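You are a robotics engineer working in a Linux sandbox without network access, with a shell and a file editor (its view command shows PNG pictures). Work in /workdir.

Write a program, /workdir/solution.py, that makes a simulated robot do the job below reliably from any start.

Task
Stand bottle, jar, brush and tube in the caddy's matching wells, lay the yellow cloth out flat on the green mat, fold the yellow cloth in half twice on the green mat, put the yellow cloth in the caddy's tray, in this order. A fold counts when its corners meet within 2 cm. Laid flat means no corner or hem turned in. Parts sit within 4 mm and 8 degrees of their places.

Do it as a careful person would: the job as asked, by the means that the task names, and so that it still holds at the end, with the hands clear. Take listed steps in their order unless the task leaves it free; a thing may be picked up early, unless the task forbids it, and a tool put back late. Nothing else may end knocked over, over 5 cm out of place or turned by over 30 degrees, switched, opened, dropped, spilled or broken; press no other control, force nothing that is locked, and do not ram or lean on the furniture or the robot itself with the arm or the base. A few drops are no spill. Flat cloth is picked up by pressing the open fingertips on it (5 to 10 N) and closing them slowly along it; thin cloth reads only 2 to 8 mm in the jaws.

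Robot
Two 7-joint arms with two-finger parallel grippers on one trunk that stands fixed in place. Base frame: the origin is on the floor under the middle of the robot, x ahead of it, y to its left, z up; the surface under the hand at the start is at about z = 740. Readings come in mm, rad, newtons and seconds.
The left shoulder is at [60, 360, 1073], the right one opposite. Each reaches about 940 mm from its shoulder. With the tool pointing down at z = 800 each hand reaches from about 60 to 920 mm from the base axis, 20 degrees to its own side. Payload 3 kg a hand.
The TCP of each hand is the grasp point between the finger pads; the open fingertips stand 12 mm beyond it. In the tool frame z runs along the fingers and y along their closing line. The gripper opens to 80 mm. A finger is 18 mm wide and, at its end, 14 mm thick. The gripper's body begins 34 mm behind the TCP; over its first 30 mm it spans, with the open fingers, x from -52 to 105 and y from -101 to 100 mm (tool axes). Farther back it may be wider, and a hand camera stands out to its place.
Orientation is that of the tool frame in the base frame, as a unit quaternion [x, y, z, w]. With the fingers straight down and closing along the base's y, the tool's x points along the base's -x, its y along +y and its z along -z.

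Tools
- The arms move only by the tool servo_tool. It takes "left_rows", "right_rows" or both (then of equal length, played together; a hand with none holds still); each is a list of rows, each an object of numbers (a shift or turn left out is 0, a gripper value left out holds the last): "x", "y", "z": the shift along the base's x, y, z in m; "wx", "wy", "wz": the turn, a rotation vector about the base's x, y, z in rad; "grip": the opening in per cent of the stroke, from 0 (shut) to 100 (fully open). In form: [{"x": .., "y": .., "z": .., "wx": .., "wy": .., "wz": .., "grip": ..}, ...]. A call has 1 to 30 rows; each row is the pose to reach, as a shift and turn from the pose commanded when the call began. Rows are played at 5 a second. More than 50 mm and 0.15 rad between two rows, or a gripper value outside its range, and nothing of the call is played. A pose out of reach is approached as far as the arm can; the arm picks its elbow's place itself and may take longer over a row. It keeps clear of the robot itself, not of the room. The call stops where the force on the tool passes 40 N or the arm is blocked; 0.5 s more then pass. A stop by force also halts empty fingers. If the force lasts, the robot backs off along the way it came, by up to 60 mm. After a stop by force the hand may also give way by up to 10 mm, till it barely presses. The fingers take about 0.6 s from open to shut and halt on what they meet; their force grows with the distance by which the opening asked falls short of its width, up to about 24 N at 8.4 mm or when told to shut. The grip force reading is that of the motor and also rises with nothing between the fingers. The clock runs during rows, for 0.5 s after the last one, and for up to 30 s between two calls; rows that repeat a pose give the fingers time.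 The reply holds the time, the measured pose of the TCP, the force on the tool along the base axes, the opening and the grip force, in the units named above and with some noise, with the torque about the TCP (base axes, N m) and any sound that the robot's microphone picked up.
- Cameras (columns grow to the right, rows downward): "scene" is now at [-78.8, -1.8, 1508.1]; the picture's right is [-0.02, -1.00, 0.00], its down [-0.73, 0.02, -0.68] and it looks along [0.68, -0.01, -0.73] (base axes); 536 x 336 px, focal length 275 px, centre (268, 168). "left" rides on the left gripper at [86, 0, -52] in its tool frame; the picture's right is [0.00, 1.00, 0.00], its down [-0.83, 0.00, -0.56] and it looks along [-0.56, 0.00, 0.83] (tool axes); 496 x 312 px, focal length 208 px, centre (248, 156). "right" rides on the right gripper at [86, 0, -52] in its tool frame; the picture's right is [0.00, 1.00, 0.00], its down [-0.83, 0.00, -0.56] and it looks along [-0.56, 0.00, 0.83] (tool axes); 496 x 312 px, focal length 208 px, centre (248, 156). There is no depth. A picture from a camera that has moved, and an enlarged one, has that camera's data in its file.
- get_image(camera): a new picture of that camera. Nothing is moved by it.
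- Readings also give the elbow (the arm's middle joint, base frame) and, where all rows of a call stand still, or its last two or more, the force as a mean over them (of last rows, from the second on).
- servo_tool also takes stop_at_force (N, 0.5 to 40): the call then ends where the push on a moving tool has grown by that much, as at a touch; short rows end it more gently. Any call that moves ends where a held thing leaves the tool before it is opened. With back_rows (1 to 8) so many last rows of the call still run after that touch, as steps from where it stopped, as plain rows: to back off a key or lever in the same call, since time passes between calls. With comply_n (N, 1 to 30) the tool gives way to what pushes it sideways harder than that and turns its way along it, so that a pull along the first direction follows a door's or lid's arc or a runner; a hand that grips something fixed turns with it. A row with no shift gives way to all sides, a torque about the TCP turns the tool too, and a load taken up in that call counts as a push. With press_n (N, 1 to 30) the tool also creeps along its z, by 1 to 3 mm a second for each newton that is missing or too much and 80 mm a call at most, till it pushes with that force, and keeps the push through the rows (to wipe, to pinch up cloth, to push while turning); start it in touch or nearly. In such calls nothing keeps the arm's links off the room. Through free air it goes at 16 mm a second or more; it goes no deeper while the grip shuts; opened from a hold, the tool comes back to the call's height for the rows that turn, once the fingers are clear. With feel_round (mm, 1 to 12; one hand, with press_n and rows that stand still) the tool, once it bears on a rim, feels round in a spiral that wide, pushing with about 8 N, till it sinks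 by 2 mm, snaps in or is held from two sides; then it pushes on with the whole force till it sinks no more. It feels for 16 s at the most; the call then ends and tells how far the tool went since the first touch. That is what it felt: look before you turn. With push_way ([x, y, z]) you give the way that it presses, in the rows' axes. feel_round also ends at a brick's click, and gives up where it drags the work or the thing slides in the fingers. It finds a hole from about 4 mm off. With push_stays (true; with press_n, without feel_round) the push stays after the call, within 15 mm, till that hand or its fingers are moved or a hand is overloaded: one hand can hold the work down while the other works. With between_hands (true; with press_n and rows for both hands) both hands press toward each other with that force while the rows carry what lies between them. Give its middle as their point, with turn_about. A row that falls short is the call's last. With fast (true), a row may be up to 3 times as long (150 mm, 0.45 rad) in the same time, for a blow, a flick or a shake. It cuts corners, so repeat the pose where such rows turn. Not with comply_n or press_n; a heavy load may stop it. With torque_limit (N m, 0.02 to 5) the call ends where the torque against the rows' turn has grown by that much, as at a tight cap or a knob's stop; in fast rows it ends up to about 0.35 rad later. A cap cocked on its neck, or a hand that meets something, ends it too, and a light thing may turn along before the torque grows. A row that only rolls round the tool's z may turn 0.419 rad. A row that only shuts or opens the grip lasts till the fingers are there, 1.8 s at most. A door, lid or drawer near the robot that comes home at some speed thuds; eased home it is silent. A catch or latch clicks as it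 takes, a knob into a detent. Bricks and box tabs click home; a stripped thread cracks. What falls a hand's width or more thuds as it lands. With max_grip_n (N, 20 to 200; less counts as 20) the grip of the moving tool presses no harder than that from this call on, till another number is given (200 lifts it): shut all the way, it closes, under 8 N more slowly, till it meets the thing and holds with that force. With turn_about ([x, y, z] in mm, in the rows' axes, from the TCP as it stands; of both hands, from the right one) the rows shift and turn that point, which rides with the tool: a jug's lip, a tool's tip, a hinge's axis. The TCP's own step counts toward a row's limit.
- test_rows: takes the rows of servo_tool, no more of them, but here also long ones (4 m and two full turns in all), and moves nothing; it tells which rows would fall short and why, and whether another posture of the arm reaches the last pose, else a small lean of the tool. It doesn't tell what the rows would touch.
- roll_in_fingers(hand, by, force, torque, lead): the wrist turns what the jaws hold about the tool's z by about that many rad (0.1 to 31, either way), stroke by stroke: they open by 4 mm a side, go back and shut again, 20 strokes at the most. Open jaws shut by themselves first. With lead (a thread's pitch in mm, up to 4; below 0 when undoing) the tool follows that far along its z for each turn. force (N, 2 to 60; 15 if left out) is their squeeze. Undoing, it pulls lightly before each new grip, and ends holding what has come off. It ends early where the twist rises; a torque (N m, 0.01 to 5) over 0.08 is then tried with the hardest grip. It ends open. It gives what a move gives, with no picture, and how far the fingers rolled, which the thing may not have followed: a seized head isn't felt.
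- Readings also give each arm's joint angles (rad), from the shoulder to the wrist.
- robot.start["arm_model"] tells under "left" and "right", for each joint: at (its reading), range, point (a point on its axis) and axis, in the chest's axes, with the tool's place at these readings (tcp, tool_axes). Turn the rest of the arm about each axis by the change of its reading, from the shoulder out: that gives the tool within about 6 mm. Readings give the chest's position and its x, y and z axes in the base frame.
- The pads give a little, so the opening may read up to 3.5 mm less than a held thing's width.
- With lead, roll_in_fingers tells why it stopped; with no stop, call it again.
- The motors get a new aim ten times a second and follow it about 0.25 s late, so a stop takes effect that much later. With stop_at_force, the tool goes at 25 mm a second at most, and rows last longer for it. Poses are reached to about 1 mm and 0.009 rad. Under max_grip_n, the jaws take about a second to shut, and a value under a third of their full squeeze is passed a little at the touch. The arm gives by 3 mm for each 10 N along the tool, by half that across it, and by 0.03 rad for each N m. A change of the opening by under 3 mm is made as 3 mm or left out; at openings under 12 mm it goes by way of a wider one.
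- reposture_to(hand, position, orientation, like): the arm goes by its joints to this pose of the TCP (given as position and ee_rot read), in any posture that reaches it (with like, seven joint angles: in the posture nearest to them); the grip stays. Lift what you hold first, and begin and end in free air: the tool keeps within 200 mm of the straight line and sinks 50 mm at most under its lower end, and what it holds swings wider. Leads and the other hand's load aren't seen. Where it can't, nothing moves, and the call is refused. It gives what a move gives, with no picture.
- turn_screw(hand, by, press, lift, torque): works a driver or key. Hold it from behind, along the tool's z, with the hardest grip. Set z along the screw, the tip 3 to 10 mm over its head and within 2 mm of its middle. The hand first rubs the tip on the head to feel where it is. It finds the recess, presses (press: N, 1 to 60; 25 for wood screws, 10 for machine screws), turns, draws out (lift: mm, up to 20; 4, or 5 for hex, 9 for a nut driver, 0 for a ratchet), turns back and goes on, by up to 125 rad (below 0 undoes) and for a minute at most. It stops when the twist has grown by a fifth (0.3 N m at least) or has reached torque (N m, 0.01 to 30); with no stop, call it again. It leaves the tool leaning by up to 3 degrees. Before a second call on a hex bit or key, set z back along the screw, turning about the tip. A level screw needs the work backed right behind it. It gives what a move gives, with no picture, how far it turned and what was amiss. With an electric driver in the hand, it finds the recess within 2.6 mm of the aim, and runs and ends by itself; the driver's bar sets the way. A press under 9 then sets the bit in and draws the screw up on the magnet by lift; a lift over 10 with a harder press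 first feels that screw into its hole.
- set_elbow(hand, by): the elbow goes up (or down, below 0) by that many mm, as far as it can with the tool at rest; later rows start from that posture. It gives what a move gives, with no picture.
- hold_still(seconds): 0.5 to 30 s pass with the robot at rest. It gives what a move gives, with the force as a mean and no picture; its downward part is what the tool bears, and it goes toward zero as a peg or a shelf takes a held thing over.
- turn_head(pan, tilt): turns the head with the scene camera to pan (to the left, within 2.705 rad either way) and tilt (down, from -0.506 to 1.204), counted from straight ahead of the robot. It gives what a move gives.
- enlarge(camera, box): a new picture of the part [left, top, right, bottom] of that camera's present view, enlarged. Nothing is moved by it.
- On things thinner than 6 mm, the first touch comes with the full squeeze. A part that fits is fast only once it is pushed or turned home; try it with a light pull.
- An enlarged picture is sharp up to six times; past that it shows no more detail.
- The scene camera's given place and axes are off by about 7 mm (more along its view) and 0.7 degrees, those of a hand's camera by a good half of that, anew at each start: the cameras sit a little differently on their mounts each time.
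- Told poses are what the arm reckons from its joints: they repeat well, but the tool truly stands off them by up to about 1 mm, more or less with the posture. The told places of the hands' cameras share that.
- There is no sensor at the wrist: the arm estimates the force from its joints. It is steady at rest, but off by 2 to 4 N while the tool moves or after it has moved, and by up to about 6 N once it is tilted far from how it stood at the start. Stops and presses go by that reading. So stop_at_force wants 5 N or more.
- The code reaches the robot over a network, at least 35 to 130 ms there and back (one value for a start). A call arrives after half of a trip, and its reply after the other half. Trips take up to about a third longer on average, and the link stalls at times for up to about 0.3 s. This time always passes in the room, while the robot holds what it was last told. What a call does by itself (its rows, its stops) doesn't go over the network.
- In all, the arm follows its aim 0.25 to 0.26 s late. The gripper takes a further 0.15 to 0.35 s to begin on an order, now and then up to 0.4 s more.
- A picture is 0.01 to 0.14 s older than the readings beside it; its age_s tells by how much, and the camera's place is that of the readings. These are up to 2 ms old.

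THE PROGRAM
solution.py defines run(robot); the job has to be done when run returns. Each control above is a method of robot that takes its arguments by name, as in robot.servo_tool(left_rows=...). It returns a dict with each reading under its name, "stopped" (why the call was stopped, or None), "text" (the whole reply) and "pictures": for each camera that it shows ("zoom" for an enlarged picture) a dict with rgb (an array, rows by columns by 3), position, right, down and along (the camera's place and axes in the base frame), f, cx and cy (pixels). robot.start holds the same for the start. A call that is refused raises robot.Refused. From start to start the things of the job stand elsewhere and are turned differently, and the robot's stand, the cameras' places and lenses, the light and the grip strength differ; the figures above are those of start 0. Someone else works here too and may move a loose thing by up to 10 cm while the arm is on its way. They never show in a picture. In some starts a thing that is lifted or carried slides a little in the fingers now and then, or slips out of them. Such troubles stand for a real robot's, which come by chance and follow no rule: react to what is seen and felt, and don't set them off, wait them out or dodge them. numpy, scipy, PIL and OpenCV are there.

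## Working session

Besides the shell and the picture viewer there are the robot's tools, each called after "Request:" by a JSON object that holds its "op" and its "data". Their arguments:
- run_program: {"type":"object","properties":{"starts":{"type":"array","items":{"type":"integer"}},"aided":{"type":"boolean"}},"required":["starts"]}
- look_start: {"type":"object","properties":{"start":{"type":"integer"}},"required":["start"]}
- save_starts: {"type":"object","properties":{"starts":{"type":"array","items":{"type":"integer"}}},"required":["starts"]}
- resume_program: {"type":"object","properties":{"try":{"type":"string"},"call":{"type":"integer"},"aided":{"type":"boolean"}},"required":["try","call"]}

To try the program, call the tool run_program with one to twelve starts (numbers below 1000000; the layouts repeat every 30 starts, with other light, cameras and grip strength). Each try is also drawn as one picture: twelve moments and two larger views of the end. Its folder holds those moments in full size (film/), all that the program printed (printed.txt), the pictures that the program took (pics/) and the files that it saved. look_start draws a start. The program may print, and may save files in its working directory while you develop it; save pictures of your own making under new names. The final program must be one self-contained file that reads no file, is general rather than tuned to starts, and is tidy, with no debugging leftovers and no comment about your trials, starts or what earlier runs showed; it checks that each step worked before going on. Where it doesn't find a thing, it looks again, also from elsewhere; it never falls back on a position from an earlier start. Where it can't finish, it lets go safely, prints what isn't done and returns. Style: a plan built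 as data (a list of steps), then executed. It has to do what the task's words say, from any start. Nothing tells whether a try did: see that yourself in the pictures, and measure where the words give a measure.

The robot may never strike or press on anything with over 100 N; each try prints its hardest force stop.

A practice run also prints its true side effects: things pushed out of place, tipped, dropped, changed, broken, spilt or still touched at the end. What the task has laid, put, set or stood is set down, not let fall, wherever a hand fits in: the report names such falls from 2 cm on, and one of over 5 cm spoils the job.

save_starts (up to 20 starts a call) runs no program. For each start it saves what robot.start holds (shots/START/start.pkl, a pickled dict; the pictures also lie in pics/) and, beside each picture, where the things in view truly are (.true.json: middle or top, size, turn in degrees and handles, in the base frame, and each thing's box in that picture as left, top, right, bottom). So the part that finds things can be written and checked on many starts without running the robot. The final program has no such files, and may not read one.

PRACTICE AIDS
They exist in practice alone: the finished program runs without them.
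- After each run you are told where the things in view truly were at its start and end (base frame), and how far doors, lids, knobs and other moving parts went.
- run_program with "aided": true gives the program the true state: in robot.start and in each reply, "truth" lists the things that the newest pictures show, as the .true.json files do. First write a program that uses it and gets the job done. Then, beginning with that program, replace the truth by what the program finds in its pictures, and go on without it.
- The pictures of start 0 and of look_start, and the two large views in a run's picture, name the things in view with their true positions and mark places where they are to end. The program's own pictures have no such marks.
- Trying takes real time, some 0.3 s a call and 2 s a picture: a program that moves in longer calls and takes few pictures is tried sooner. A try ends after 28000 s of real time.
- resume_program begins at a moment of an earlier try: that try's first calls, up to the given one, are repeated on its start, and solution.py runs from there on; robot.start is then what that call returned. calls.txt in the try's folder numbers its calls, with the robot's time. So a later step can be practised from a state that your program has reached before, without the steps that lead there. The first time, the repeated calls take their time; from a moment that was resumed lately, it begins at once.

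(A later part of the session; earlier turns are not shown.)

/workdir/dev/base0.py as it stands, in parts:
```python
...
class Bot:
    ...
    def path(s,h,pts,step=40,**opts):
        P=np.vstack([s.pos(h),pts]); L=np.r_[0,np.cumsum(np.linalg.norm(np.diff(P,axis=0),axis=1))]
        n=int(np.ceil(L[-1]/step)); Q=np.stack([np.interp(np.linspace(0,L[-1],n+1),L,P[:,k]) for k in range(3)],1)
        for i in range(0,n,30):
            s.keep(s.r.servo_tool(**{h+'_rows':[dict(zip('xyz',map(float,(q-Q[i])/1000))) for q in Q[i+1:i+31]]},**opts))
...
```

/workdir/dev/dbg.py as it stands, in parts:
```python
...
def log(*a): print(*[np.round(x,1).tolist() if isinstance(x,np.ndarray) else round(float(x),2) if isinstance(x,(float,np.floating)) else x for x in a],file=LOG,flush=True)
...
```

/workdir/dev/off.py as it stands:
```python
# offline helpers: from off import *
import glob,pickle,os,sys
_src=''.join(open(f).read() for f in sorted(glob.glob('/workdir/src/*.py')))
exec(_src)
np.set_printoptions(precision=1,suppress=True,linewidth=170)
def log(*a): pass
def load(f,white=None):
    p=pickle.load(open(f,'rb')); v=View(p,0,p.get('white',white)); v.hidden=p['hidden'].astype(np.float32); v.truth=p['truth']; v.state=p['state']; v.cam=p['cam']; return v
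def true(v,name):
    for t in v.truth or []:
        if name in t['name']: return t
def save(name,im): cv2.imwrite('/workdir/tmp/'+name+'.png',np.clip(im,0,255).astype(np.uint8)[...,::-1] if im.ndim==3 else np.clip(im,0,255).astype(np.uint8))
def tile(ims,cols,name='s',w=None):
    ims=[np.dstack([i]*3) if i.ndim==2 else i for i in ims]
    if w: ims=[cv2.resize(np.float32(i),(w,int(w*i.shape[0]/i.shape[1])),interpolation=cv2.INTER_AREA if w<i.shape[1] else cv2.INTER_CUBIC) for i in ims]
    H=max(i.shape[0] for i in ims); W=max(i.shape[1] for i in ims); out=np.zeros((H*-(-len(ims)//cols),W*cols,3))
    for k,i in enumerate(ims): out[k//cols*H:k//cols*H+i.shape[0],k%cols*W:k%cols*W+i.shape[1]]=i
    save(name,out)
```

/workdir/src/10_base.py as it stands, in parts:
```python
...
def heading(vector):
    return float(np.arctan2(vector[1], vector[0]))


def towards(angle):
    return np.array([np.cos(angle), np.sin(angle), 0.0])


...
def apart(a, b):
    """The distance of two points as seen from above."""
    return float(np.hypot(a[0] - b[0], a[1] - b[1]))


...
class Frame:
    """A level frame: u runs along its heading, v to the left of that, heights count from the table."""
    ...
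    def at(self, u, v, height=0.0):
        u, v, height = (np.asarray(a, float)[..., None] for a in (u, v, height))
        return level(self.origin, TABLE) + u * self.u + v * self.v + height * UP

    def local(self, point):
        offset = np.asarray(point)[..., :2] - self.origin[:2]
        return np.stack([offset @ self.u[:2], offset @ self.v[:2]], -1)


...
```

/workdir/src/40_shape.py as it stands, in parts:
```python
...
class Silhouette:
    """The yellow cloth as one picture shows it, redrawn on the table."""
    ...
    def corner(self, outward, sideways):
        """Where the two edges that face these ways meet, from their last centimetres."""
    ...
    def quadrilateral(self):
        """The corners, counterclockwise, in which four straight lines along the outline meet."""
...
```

```bash
cd /workdir; python dev/lay.py 045 | cut -c1-600; grep -h -B1 -A1 "tip of the cloth lies" runs/04[45]_*/log.txt | grep " tip " | cut -c1-100
```

```text
0: SPREAD !stopped_in_row_14_(lef [#20:208] SPREAD [#33:414] SPREAD !a_tip_of_the_cloth_lie [#40:244] SPREAD !stopped_in_row_2_(left [#49:371] SPREAD !a_tip_of_the_cloth_lie [#57:219] SPREAD [#70:414]
1: SPREAD [#25:636 a_18 c_88 d^22] NEAR [#31:801 c_27] in [#34:807 c_15] =FLAT@211
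     SPREAD [#69:642 b^24 c^74 d_34] NEAR [#75:818 c_63] in [#77:818 c_64] =FLAT@512
    
2: SPREAD [#25:460] NEAR [#31:799 b_38 c^49] in [#36:829 c_49] =FLAT@243
     SPREAD !a_tip_of_the_cloth_lie [#68:265] SPREAD !an_arm_fell_short_of_i [#75:239]
3: SPREAD [#25:655 b^28 c_79] NEAR [#33:663 a_24 b^14 c^27] in [#41:730 b^18 c_36] SIDE [#49:830] =FLAT@349
     SPREAD [#85:428]
4: SPREAD [#23:701 b_41 c_90] NEAR [#29:846] =FLAT@165
     SPREAD [#66:604] SPREAD [#80:605] SPREAD [#94:512]
5: SPREAD [#25:526] NEAR [#33:855] =FLAT@194
    
7: SPREAD [#23:631 c_126 d^33] NEAR [#29:799 c_44] in [#31:801 c_44] =FLAT@177
     SPREAD [#66:489] NEAR [#76:737 c_30] in [#81:711]
8: SPREAD [#23:634 c_50 d^31] NEAR !the_cloth_lies_out_of_ [#25:634] NEAR !the_cloth_lies_out_of_ [#27:634 c_47 d^31] NEAR !the_cloth_lies_out_of_ [#29:634 c_47 d^30] NEAR !the_cloth_lies_out_of_ [#31:634 c_46 d^31] NEAR !the_cloth_lies_out_of_ [#33:634] SPREAD [#45:606 b_35] NEAR [#51:828 b_36] in [#53:829 b_37] =FLAT@319
     UNTIDY
9: SPREAD [#23:490 a_19 b^41 c_104 d_46] NEAR [#29:784 a^29 b^15 d_55] in [#36:791 d_49] FLIP [#41:541] NEAR [#51:859] =FLAT@338
     SPREAD [#86:426]
13: SPREAD [#25:589] NEAR [#31:850] =FLAT@193
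     SPREAD !a_tip_of_the_cloth_lie [#63:378] SPREAD [#77:571]
17: SPREAD [#23:567 a_36 c_93 d^24] NEAR [#29:657 a_25 c_14 d^33] in [#35:735 a_28 d^28] SIDE [#41:659 a_16 b_21 d_14] in [#51:743 a_21 b_28] SIDE [#57:799 a_16 c_25] in [#65:809 d^15] =FLAT@518
    
24: SPREAD [#27:670 c_76 d_20] NEAR [#35:816 c_51 d^20] in [#37:816 c_51 d^20] =FLAT@225
     SPREAD !a_tip_of_the_cloth_lie [#69:215] SPREAD !a_tip_of_the_cloth_lie [#75:193] SPREAD [#88:632]
 tip [-281.0, -1.1] 163 186
SETBACK 338.8 lay the cloth out flat : a tip of the cloth lies out of reach ['lay_out', 'spread', 'f
 tip [-80.8, -93.9] 115 87
SETBACK 515.2 lay the cloth out flat : a tip of the cloth lies out of reach ['lay_out', 'spread', 'f
 tip [-110.9, -39.4] 51 149
SETBACK 872.7 lay the cloth out flat : a tip of the cloth lies out of reach ['lay_out', 'spread', 'f
 tip [-267.2, 23.4] 176 157
SETBACK 931.7 lay the cloth out flat : a tip of the cloth lies out of reach ['lay_out', 'spread', 'f
 tip [-202.7, 92.7] 175 78
SETBACK 923.5 lay the cloth out flat : a tip of the cloth lies out of reach ['lay_out', 'spread', 'f
 tip [-73.4, -139.1] 95 48
SETBACK 966.0 lay the cloth out flat : a tip of the cloth lies out of reach ['lay_out', 'spread', 'f
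 tip [-50.5, -135.4] 55 36
SETBACK 1016.5 lay the cloth out flat : a tip of the cloth lies out of reach ['lay_out', 'spread', '
 tip [-307.9, 6.1] 147 190
SETBACK 436.8 lay the cloth out flat : a tip of the cloth lies out of reach ['lay_out', 'spread', 'f
 tip [-277.4, 9.8] 156 174
SETBACK 929.7 lay the cloth out flat : a tip of the cloth lies out of reach ['lay_out', 'spread', 'f
 tip [-118.6, 47.1] 64 230
SETBACK 275.7 lay : a tip of the cloth lies out of reach ['lay_out', 'spread', 'find_an_edge']
 tip [-78.9, -96.8] 89 84
SETBACK 433.3 lay : a tip of the cloth lies out of reach ['lay_out', 'spread', 'find_an_edge']
 tip [-221.0, 37.6] 173 132
SETBACK 445.6 lay : a tip of the cloth lies out of reach ['lay_out', 'spread', 'find_an_edge']
 tip [-196.6, 88.6] 176 82
SETBACK 475.8 lay : a tip of the cloth lies out of reach ['lay_out', 'spread', 'find_an_edge']
 tip [-169.6, 39.0] -175 138
SETBACK 463.9 lay : a tip of the cloth lies out of reach ['lay_out', 'spread', 'find_an_edge']
 tip [-91.8, -135.9] 118 66
SETBACK 519.5 lay : a tip of the cloth lies out of reach ['lay_out', 'spread', 'find_an_edge']
```

```bash
cd /workdir; python - <<'E'
import glob,re
for d in sorted(glob.glob('runs/04[45]_*')+glob.glob('runs/038_*')):
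    L=open(d+'/log.txt').read().splitlines(); last=''; area=''
    for i,l in enumerate(L):
        if l.startswith('DONE') and 'cloth' in l: last=l.split(None,2)[2][-12:]
        if l.startswith(' shape'): area=l.split()[-1]
        if l.startswith('ACT spread'):
            W=[]; res=''
            for x in L[i+1:]:
                if x.startswith('ACT'): break
                if x.startswith(' pinch'): W.append(x.split()[1][0]+x.split(' w ')[1].split()[0])
                if x.startswith(' stretch'): W.append('s%.0f'%float(x.split()[-1]))
                if 'TRUE hang' in x: W.append('H%d'%(420-min(eval(re.search(r'\[\[.*\]\]',x)[0]),key=lambda p:p[2])[2]))
                if x.startswith(' shape') and not res: res=x.split()[-1]
                if x.startswith('SETBACK') and 'check' not in x: W.append('!'+x.split(' : ')[1][:14])
            if int(area)<480 and 'find' not in last and last!='nd the cloth': print(d[5:],last,area,'->',res,*W)
E
```

```text
038_start1 loth in half 302 -> 209 r2.4 H294 l0.0 l3.4 s264 !a tip of the c
038_start1 loth in half 209 -> 448 r2.8 r3.8 r1.6 H380 l9.8 s336 r2.4 s279
038_start1 loth in half 448 -> 466 r2.0 H328 l2.4 s338 r0.0 r10.8 s208
038_start13 loth in half 253 -> 637 r2.6 H305 l1.9 s286 r1.9 s253
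038_start17 t on the mat 455 -> 640 r2.1 H351 l2.1 s346 r0.0 r2.4 s235
038_start3 loth in half 259 -> 225 r2.2 H348 l3.5 s277 !a tip of the c
038_start3 loth in half 225 -> 625 r2.9 r1.8 H304 l2.6 s287 r1.9 s232
038_start5 loth in half 269 -> 603 r2.0 H248 l2.3 s253 r2.4 s239
038_start5 loth in half 194 -> 167 r0.0 r3.5 r3.5 r3.5 r10.6 H173 !a tip of the c
038_start5 loth in half 167 -> 518 r4.4 r2.9 r3.4 r6.2 H275 l3.2 s250 r0.0 r1.9 s186
038_start7 n half again 249 -> 647 r2.0 H302 l2.4 s272 r2.2 s243
044_start0 loth in half 377 -> 190 r2.4 H183 !a tip of the c
044_start0 loth in half 190 -> 550 r2.2 H381 l2.8 s371 r2.2 s246
044_start24 loth in half 248 -> 293 r2.7 H299 l4.1 s252 !a tip of the c
044_start24 loth in half 293 -> 203 r2.5 H229 !a tip of the c
044_start24 loth in half 203 -> 160 r2.7 H184 !a tip of the c
044_start3 loth in half 397 -> 612 r2.1 H259 l2.6 s271 r2.1 s234
044_start3 loth in half 386 -> 322 r0.0 r2.2 H266 l2.7 s272 r1.9 s198
044_start3 loth in half 322 -> 324 r2.2 H271 l3.5 s262 r1.9 s261
044_start4 loth in half 397 -> 680 r1.9 H357 l2.5 s271 !a tip of the c
044_start4 loth in half 464 -> 569 r2.3 H334 l2.7 s374 r0.0 r2.5 s230
044_start4 loth in half 250 -> 419 r2.1 H369 l0.0 l4.4 s302 r2.7 s260
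044_start4 loth in half 419 -> 385 r2.7 H316 l2.7 s352 r0.0 r3.4 s246
044_start4 loth in half 385 -> 593 r2.3 H329 l2.3 s339 r1.9 s237
044_start7 t on the mat 441 -> 665 r2.2 H245 l2.5 s263 r0.0 r2.5 s219
044_start7 t on the mat 352 -> 384 r2.4 H195 l2.9 s275 r2.1 s275
045_start0  193 -> 208 r10.6 r0.0 r2.0 H263 l11.2 !stopped in row
045_start0  208 -> 414 r2.8 r2.6 H369 l7.2 s285 r2.4 s212
045_start0  414 -> 244 r8.2 r4.0 r1.8 H361 !a tip of the c
045_start0  244 -> 371 r3.2 r2.2 H200 l2.4 s247 !stopped in row
045_start0  371 -> 219 r2.8 r3.8 r4.0 r4.2 H258 !a tip of the c
045_start0  219 -> 414 r5.2 r1.2 H409 l8.8 s330 r2.8 s279
045_start1  194 -> 636 r10.6 r0.0 r2.2 H312 l2.6 s325 r2.0 s234
045_start1 oth out flat 425 -> 642 r2.0 H361 l2.6 s353 r2.0 s246
045_start13  191 -> 589 r1.9 H338 l2.4 s294 r0.0 r2.2 s206
045_start13 oth out flat 403 -> 378 r2.2 H340 l3.8 s287 !a tip of the c
045_start13 oth out flat 378 -> 571 r1.9 H350 l3.8 s313 r0.0 r2.4 s190
045_start17  190 -> 567 r2.1 H321 l2.8 s296 r1.8 s247
045_start2  194 -> 460 r2.0 H343 l2.3 s309 r0.0 r2.3 s194
045_start2 oth out flat 403 -> 265 r2.0 H305 l2.3 s270 !a tip of the c
045_start2 oth out flat 265 -> 239 r2.0 H278 l3.2 !an arm fell sh
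045_start24  192 -> 670 r2.3 H340 l2.5 s305 r0.0 r0.0 r2.5 s205
045_start24 oth out flat 427 -> 215 r2.2 H221 l2.2 s255 !a tip of the c
045_start24 oth out flat 215 -> 193 r3.6 r2.3 H213 !a tip of the c
045_start24 oth out flat 193 -> 632 r3.8 r1.8 H351 l2.3 s357 r2.2 s233
045_start3  190 -> 655 r2.1 H339 l2.4 s292 r0.0 r2.4 s233
045_start3 oth out flat 416 -> 428 r3.4 r2.2 H374 l1.8 s310 r2.4 s280
045_start4  193 -> 701 r1.9 H349 l2.5 s339 r2.1 s245
045_start4 oth out flat 400 -> 604 r2.1 H256 l2.5 s263 r0.0 r2.1 s254
045_start5  191 -> 526 r2.0 H343 l2.4 s292 r0.0 r2.4 s215
045_start7  189 -> 631 r2.2 H339 l4.1 s294 r2.0 s229
045_start7 oth out flat 407 -> 489 r1.8 H362 l2.0 s323 r1.7 s224
045_start8  192 -> 634 r2.6 H346 l2.4 s339 r1.9 s243
045_start9  191 -> 490 r1.9 H337 l2.7 s286 r1.9 s257
045_start9 oth out flat 407 -> 426 r1.9 H371 l2.7 s353 r2.9 s207
```

```bash
cd /workdir; cat > dev/f5.py <<'E'
# dev/f5.py RUNS: hem lengths and corner heights, flat -> fold 1
import sys,re,glob,ast,numpy as np
T=lambda l:np.array(ast.literal_eval(re.search(r'\[\[.*\]\]',l)[0]))
S=lambda a:' '.join('%3d'%x for x in np.round(a))
H=lambda t:'ab %d dc %d ad %d bc %d z %s'%(*[np.linalg.norm(t[i,:2]-t[j,:2]) for i,j in((0,1),(3,2),(0,3),(1,2))],S(t[:,2]))
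for run in sys.argv[1:]:
  for d in sorted(glob.glob(f'/workdir/runs/{run}_*')):
    L=open(d+'/log.txt').read().splitlines()
    for i,l in enumerate(L):
        if l.startswith('DONE') and 'flat' in l:
            j=max(k for k in range(i) if 'TRUE survey' in L[k]); t=T(L[j]); m=t[:,:2].mean(0)
            o=np.argsort([(np.arctan2(*(p[:2]-m)[::-1])+np.pi)%(2*np.pi) for p in t]); act=[x for x in L[:i] if x.startswith('ACT')][-1][4:]
            nx=[x for x in L[i+1:] if 'TRUE survey' in x or x.startswith(('SETBACK','EXP'))][:1]
            print(d.split('/')[-1].ljust(12),act,H(t[o]),'|',H(T(nx[0])[o]) if nx and 'TRUE' in nx[0] else '')
E
python dev/f5.py 038 044
```

```text
038_start1   side ab 289 dc 276 ad 288 bc 283 z   3   6  12   1 | ab 291 dc 290 ad 10 bc 8 z   3   9   2   9
038_start13  side ab 292 dc 284 ad 276 bc 290 z   4   1   6  16 | ab 291 dc 293 ad 5 bc 5 z   8   4   1   1
038_start17  near ab 289 dc 290 ad 284 bc 292 z   8   5   1   2 | ab 292 dc 296 ad 17 bc 10 z   7   5   1   1
038_start17  near ab 289 dc 289 ad 285 bc 286 z   4   1   1   5 | ab 294 dc 296 ad 8 bc 4 z   4   3   1   3
038_start3   near ab 285 dc 291 ad 280 bc 277 z  14   5   1   5 | ab 289 dc 296 ad 10 bc 3 z  14   8   1   1
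038_start5   near ab 292 dc 287 ad 285 bc 292 z   6   7   1  14 | ab 293 dc 294 ad 2 bc 6 z   6   7   1   1
038_start7   near ab 291 dc 294 ad 282 bc 286 z   3   5   1   1 | ab 292 dc 297 ad 7 bc 2 z   4   7   1   1
038_start7   side ab 291 dc 289 ad 287 bc 280 z   5   1   3   4 | ab 292 dc 296 ad 8 bc 12 z   5   3   1   1
038_start9   near ab 290 dc 284 ad 286 bc 290 z   5   4   5  14 | ab 290 dc 296 ad 21 bc 7 z   8   6   1   1
038_start9   side ab 294 dc 285 ad 290 bc 286 z   6   1  10   3 | ab 294 dc 294 ad 8 bc 5 z   7   5   1   1
044_start0   near ab 286 dc 285 ad 280 bc 288 z   2   1   1   1 | ab 289 dc 295 ad 4 bc 16 z   4   3   1   3
044_start0   near ab 287 dc 281 ad 263 bc 288 z   4   1   8  18 | ab 290 dc 296 ad 24 bc 9 z   7   2   1   1
044_start13  iron ab 287 dc 290 ad 286 bc 286 z   1   6  12   7 | ab 290 dc 295 ad 22 bc 13 z   1   6   1   1
044_start17  side ab 289 dc 288 ad 285 bc 286 z  15   2   5   2 | ab 288 dc 296 ad 2 bc 10 z  17   6   1   1
044_start17  near ab 291 dc 291 ad 285 bc 283 z   5   7  17   5 | ab 288 dc 296 ad 3 bc 6 z   4  14   1   1
044_start2   iron ab 275 dc 286 ad 286 bc 285 z  15   9   1   1 | ab 280 dc 293 ad 11 bc 5 z  20  10   1   9
044_start24  side ab 290 dc 278 ad 284 bc 283 z   4   5   3   9 | ab 291 dc 293 ad 37 bc 15 z   4  15   9   1
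044_start3   near ab 291 dc 284 ad 285 bc 290 z   2   6   1  16 | ab 292 dc 293 ad 4 bc 3 z   5   9   6   1
044_start3   side ab 287 dc 285 ad 288 bc 269 z   7   1  16   4 | ab 292 dc 293 ad 17 bc 12 z   5   3   1   1
044_start4   near ab 289 dc 290 ad 281 bc 288 z   9   1   1   6 | ab 287 dc 296 ad 13 bc 3 z  13   1   1   1
044_start4   near ab 287 dc 283 ad 280 bc 284 z   1   5  18   1 | ab 291 dc 296 ad 23 bc 14 z   1   4   1   6
044_start5   near ab 294 dc 292 ad 291 bc 287 z   2   7   3   7 | ab 291 dc 295 ad 3 bc 15 z   3  16   6   1
044_start7   near ab 288 dc 288 ad 285 bc 280 z   1  15   1   8 | ab 288 dc 285 ad 3 bc 5 z  10  17   8  14
044_start9   side ab 285 dc 289 ad 275 bc 288 z   1  14   5   1 | ab 287 dc 294 ad 7 bc 1 z   5  17   1   5
```

```bash
cd /workdir; python - <<'E'
import sys,re,ast; sys.path.insert(0,'/workdir/dev')
from off import *
R=[]
for d in sorted(glob.glob('/workdir/runs/044_*')+glob.glob('/workdir/runs/038_*')):
    L=open(d+'/log.txt').read().splitlines()
    mat=[l for l in L if l.startswith('mat')][-1]; o=ast.literal_eval(re.search(r'\[.*?\]',mat)[0]); ang=float(mat.split(']')[1].split()[0]); M=Frame(np.array(o),np.radians(ang))
    for i,l in enumerate(L):
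        if l.startswith('DONE') and l.endswith('in half'):
            j=max(k for k in range(i) if 'TRUE survey' in L[k]); n=int(L[j].split()[2][1:]); v=load(d+'/views/%03d.pkl'%n)
            t=np.array(true(v,'yellow cloth')['own_corners']); t=M.local(t); t=t[np.argsort(t[:,0])]; pl,pr=t[:2].mean(0),t[2:].mean(0)
            c=Silhouette(v,M.at(-150,-100),300); q=c.quadrilateral(); q=M.local(np.roll(q,-np.argmin(q@(M.u+M.v)),0))
            h0=heading(pr-pl); mid=(pl+pr)/2
            e1=heading(q[2]-q[3])-h0; e2=heading(q[1]-q[0])-h0; e3=heading((q[2]+q[3])-(q[0]+q[1]))-np.pi/2-h0
            A=[x for x in L[i+1:i+12] if x.startswith(' pinch')][:2]; e4=np.nan;m4=np.nan
            if len(A)==2:
                P=np.array([ast.literal_eval(re.search(r'\[.*?\]',x)[0]) for x in A]); e4=heading(P[0]-P[1])-np.pi/2-h0; m4=(P[1]-mid)@towards(h0)[:2]
            r=np.r_[np.array([e1,e2,e3,e4])*292,((q[0]+q[1])/2-mid)@towards(h0)[:2],m4]; R.append(r); print(d[-11:],r, 'len',round(apart(pl,pr)),round(apart(q[0],q[1])),round(apart(q[2],q[3])))
print(np.nanmean(R,0),np.nanstd(R,0))
E
```

```text
/038_start1 [-3.2 -1.5 -3.3  4.1 -0.6 -2.4] len 290 303 292
038_start13 [  5.6   3.6   5.1 -19.6  -2.   -7.1] len 292 299 292
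038_start17 [ -3.2  -2.3  -0.1 -11.3  -1.6  -3.6] len 295 299 294
/038_start3 [-4.2 -1.6 -3.5 -5.  -1.8 -4.8] len 292 300 289
/038_start5 [-3.8 -1.3 -1.5 -2.6 -0.9 -3.1] len 294 297 294
/038_start7 [ 0.5  1.4 -0.9 -3.6 -1.7 -2.4] len 295 297 291
/038_start7 [-0.9 -9.2 -1.7  0.5  0.7  1.2] len 294 301 292
/038_start9 [13.  15.2 -0.  -3.   1.8 -3.4] len 293 294 293
/038_start9 [-3.1 -2.5 -0.5  5.9  1.2 -1. ] len 295 299 296
/044_start0 [ -6.1  -0.9  -6.7 -13.9  -3.2 -10.4] len 292 299 299
/044_start0 [-0.4 16.   6.  -8.6 -1.3 -8.8] len 293 295 293
044_start13 [  9.1   8.7   4.2 -13.1  -3.5 -12. ] len 293 308 297
044_start17 [ -2.1   1.4   0.   -8.4  -4.6 -10.8] len 292 305 295
044_start17 [  0.6  -4.6  -2.6 -15.3  -2.1  -8.6] len 292 298 295
/044_start2 [  0.6   3.7  -2.  -16.3  -5.3 -12.6] len 286 293 298
044_start24 [15.4 13.3  0.8 -7.7 -1.9 -3.8] len 292 308 293
/044_start3 [-2.7 -5.7 -2.9 -0.6 -0.7 -8. ] len 292 296 296
/044_start3 [ 3.7  0.2  1.   7.   2.6 -3.3] len 293 306 297
/044_start4 [  1.8   0.9  -6.3 -11.1  -2.1  -8.6] len 292 302 293
/044_start4 [-1.2  4.4 -4.5 -5.  -2.1 -6.5] len 294 312 290
/044_start5 [-15.8  -9.9  -4.2  -1.   -0.7  -4.4] len 294 295 294
/044_start9 [ 4.1 -1.1 -0.5 -1.8  1.5 -6.7] len 291 295 294
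[ 0.3  1.3 -1.1 -5.9 -1.3 -6. ] [6.4 6.8 3.2 7.1 1.9 3.6]
```

```bash
cd /workdir; python - <<'E'
import sys,re,ast; sys.path.insert(0,'/workdir/dev')
from off import *
R=[]
T=lambda l:np.array(ast.literal_eval(re.search(r'\[\[.*\]\]',l)[0]))
for d in sorted(glob.glob('/workdir/runs/044_*')+glob.glob('/workdir/runs/038_*')):
    L=open(d+'/log.txt').read().splitlines()
    mat=[l for l in L if l.startswith('mat')][-1]; o=ast.literal_eval(re.search(r'\[.*?\]',mat)[0]); ang=float(mat.split(']')[1].split()[0]); M=Frame(np.array(o),np.radians(ang))
    for i,l in enumerate(L):
        if l.startswith('DONE') and l.endswith('on the mat'):
            j=max(k for k in range(i) if 'TRUE survey' in L[k]); n=int(L[j].split()[2][1:]); v=load(d+'/views/%03d.pkl'%n)
            t=np.array(true(v,'yellow cloth')['own_corners']); z=t[:,2]-740; t=M.local(t); m=t.mean(0); o=np.argsort([(np.arctan2(*(p-m)[::-1])+np.pi)%(2*np.pi) for p in t]); t=t[o]
            c=Silhouette(v,M.at(-150,0),300); q=c.quadrilateral(); q3=np.roll(q,-np.argmin(q@(M.u+M.v)),0); q=M.local(q3)
            k=M.local(np.array([c.corner(sv*M.v,su*M.u) for su,sv in((-1,-1),(1,-1),(1,1),(-1,1))]))
            A=[x for x in L[i+1:i+12] if x.startswith(' pinch')][:2]; P=np.array([ast.literal_eval(re.search(r'\[.*?\]',x)[0]) for x in A])
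            mid=lambda a:np.array([a[0,1]+a[3,1],a[1,1]+a[2,1]])/2
            nx=[x for x in L[i+1:] if 'TRUE survey' in x][0]; D=T(nx)[o]
            r=np.r_[mid(q)-mid(t),mid(k)-mid(t),P[:,1]-mid(t)+[3.5,0]]; R.append(r); print(d[-11:],r,'res',(D[0]-D[3])[1],(D[1]-D[2])[1],'ad,bc',(t[3]-t[0])[1].round(),(t[2]-t[1])[1].round())
print(np.nanmean(R,0),np.nanstd(R,0))
E
```

```text
/038_start1 [3.7 3.7 4.9 2.8 1.  2.7] res -8 -2 ad,bc 288.0 284.0
038_start13 [ 9.9  1.2  5.6  2.4  7.7 -3.3] res -5 -4 ad,bc 276.0 290.0
038_start17 [-0.5 -4.  -2.6 -5.3 -1.8 -3. ] res -11 -1 ad,bc 284.0 291.0
038_start17 [-0.5 -3.6  1.3 -5.7  2.1 -3.8] res -6 0 ad,bc 285.0 286.0
/038_start3 [-1.7 -5.1 -3.1 -5.6 -2.6 -0.8] res 0 0 ad,bc 280.0 277.0
/038_start5 [ 1.5 -1.1 -2.1  1.1  0.9  0.2] res -2 -6 ad,bc 285.0 293.0
/038_start7 [-4.6 -1.7 -2.5 -5.3 -0.9 -3.6] res -3 -1 ad,bc 282.0 286.0
/038_start7 [-1.2 -4.8 -4.2 -6.8 -1.8 -5.5] res -1 3 ad,bc 286.0 279.0
/038_start9 [ 0.5 -2.1  0.  -2.5 -1.6 -2. ] res 21 -1 ad,bc 286.0 289.0
/038_start9 [ 3.  -0.6  0.7 -0.1 -0.3 -2.4] res -7 -3 ad,bc 291.0 286.0
/044_start0 [11.   3.4  7.5  2.1  8.  -0.1] res -2 16 ad,bc 281.0 288.0
/044_start0 [ 8.5  4.7  8.8  2.1  7.6 -1. ] res 24 -6 ad,bc 262.0 286.0
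044_start13 [ 3.1  4.9  0.8  3.8  2.8 -1.3] res -14 4 ad,bc 286.0 286.0
044_start17 [-5.8 -1.3 -5.5 -5.5 -2.5 -2. ] res 2 -6 ad,bc 284.0 286.0
044_start17 [-2.3 -2.5 -1.1 -0.4  3.2  0.5] res -3 -2 ad,bc 285.0 283.0
/044_start2 [ 3.8  4.8  7.1  2.1  1.1 -0.8] res -3 -5 ad,bc 285.0 285.0
044_start24 [4.5 8.3 4.4 7.8 3.7 2. ] res -33 -1 ad,bc 284.0 284.0
/044_start3 [ 1.  -1.9  1.4 -2.7  1.3  2.2] res -3 -3 ad,bc 285.0 290.0
/044_start3 [ 6.7 -5.6  1.5 -1.4  0.5  0.3] res 13 -2 ad,bc 289.0 269.0
/044_start4 [ 0.1 -1.4  3.8 -3.4  1.7 -2.3] res -7 -1 ad,bc 281.0 287.0
/044_start4 [3.5 6.4 3.3 8.2 3.2 5.8] res -14 1 ad,bc 281.0 284.0
/044_start5 [-2.2 -4.8 -1.4 -3.5  0.5 -1.7] res -2 15 ad,bc 291.0 287.0
/044_start7 [-1.4 -4.2 -2.8 -5.6 -6.3 -4. ] res -3 -1 ad,bc 285.0 281.0
/044_start9 [-1.1 -0.9  0.2 -3.4  0.6 -2.8] res 1 1 ad,bc 276.0 288.0
[ 1.6 -0.3  1.1 -1.   1.2 -1.1] [4.2 4.  3.8 4.2 3.3 2.5]
```

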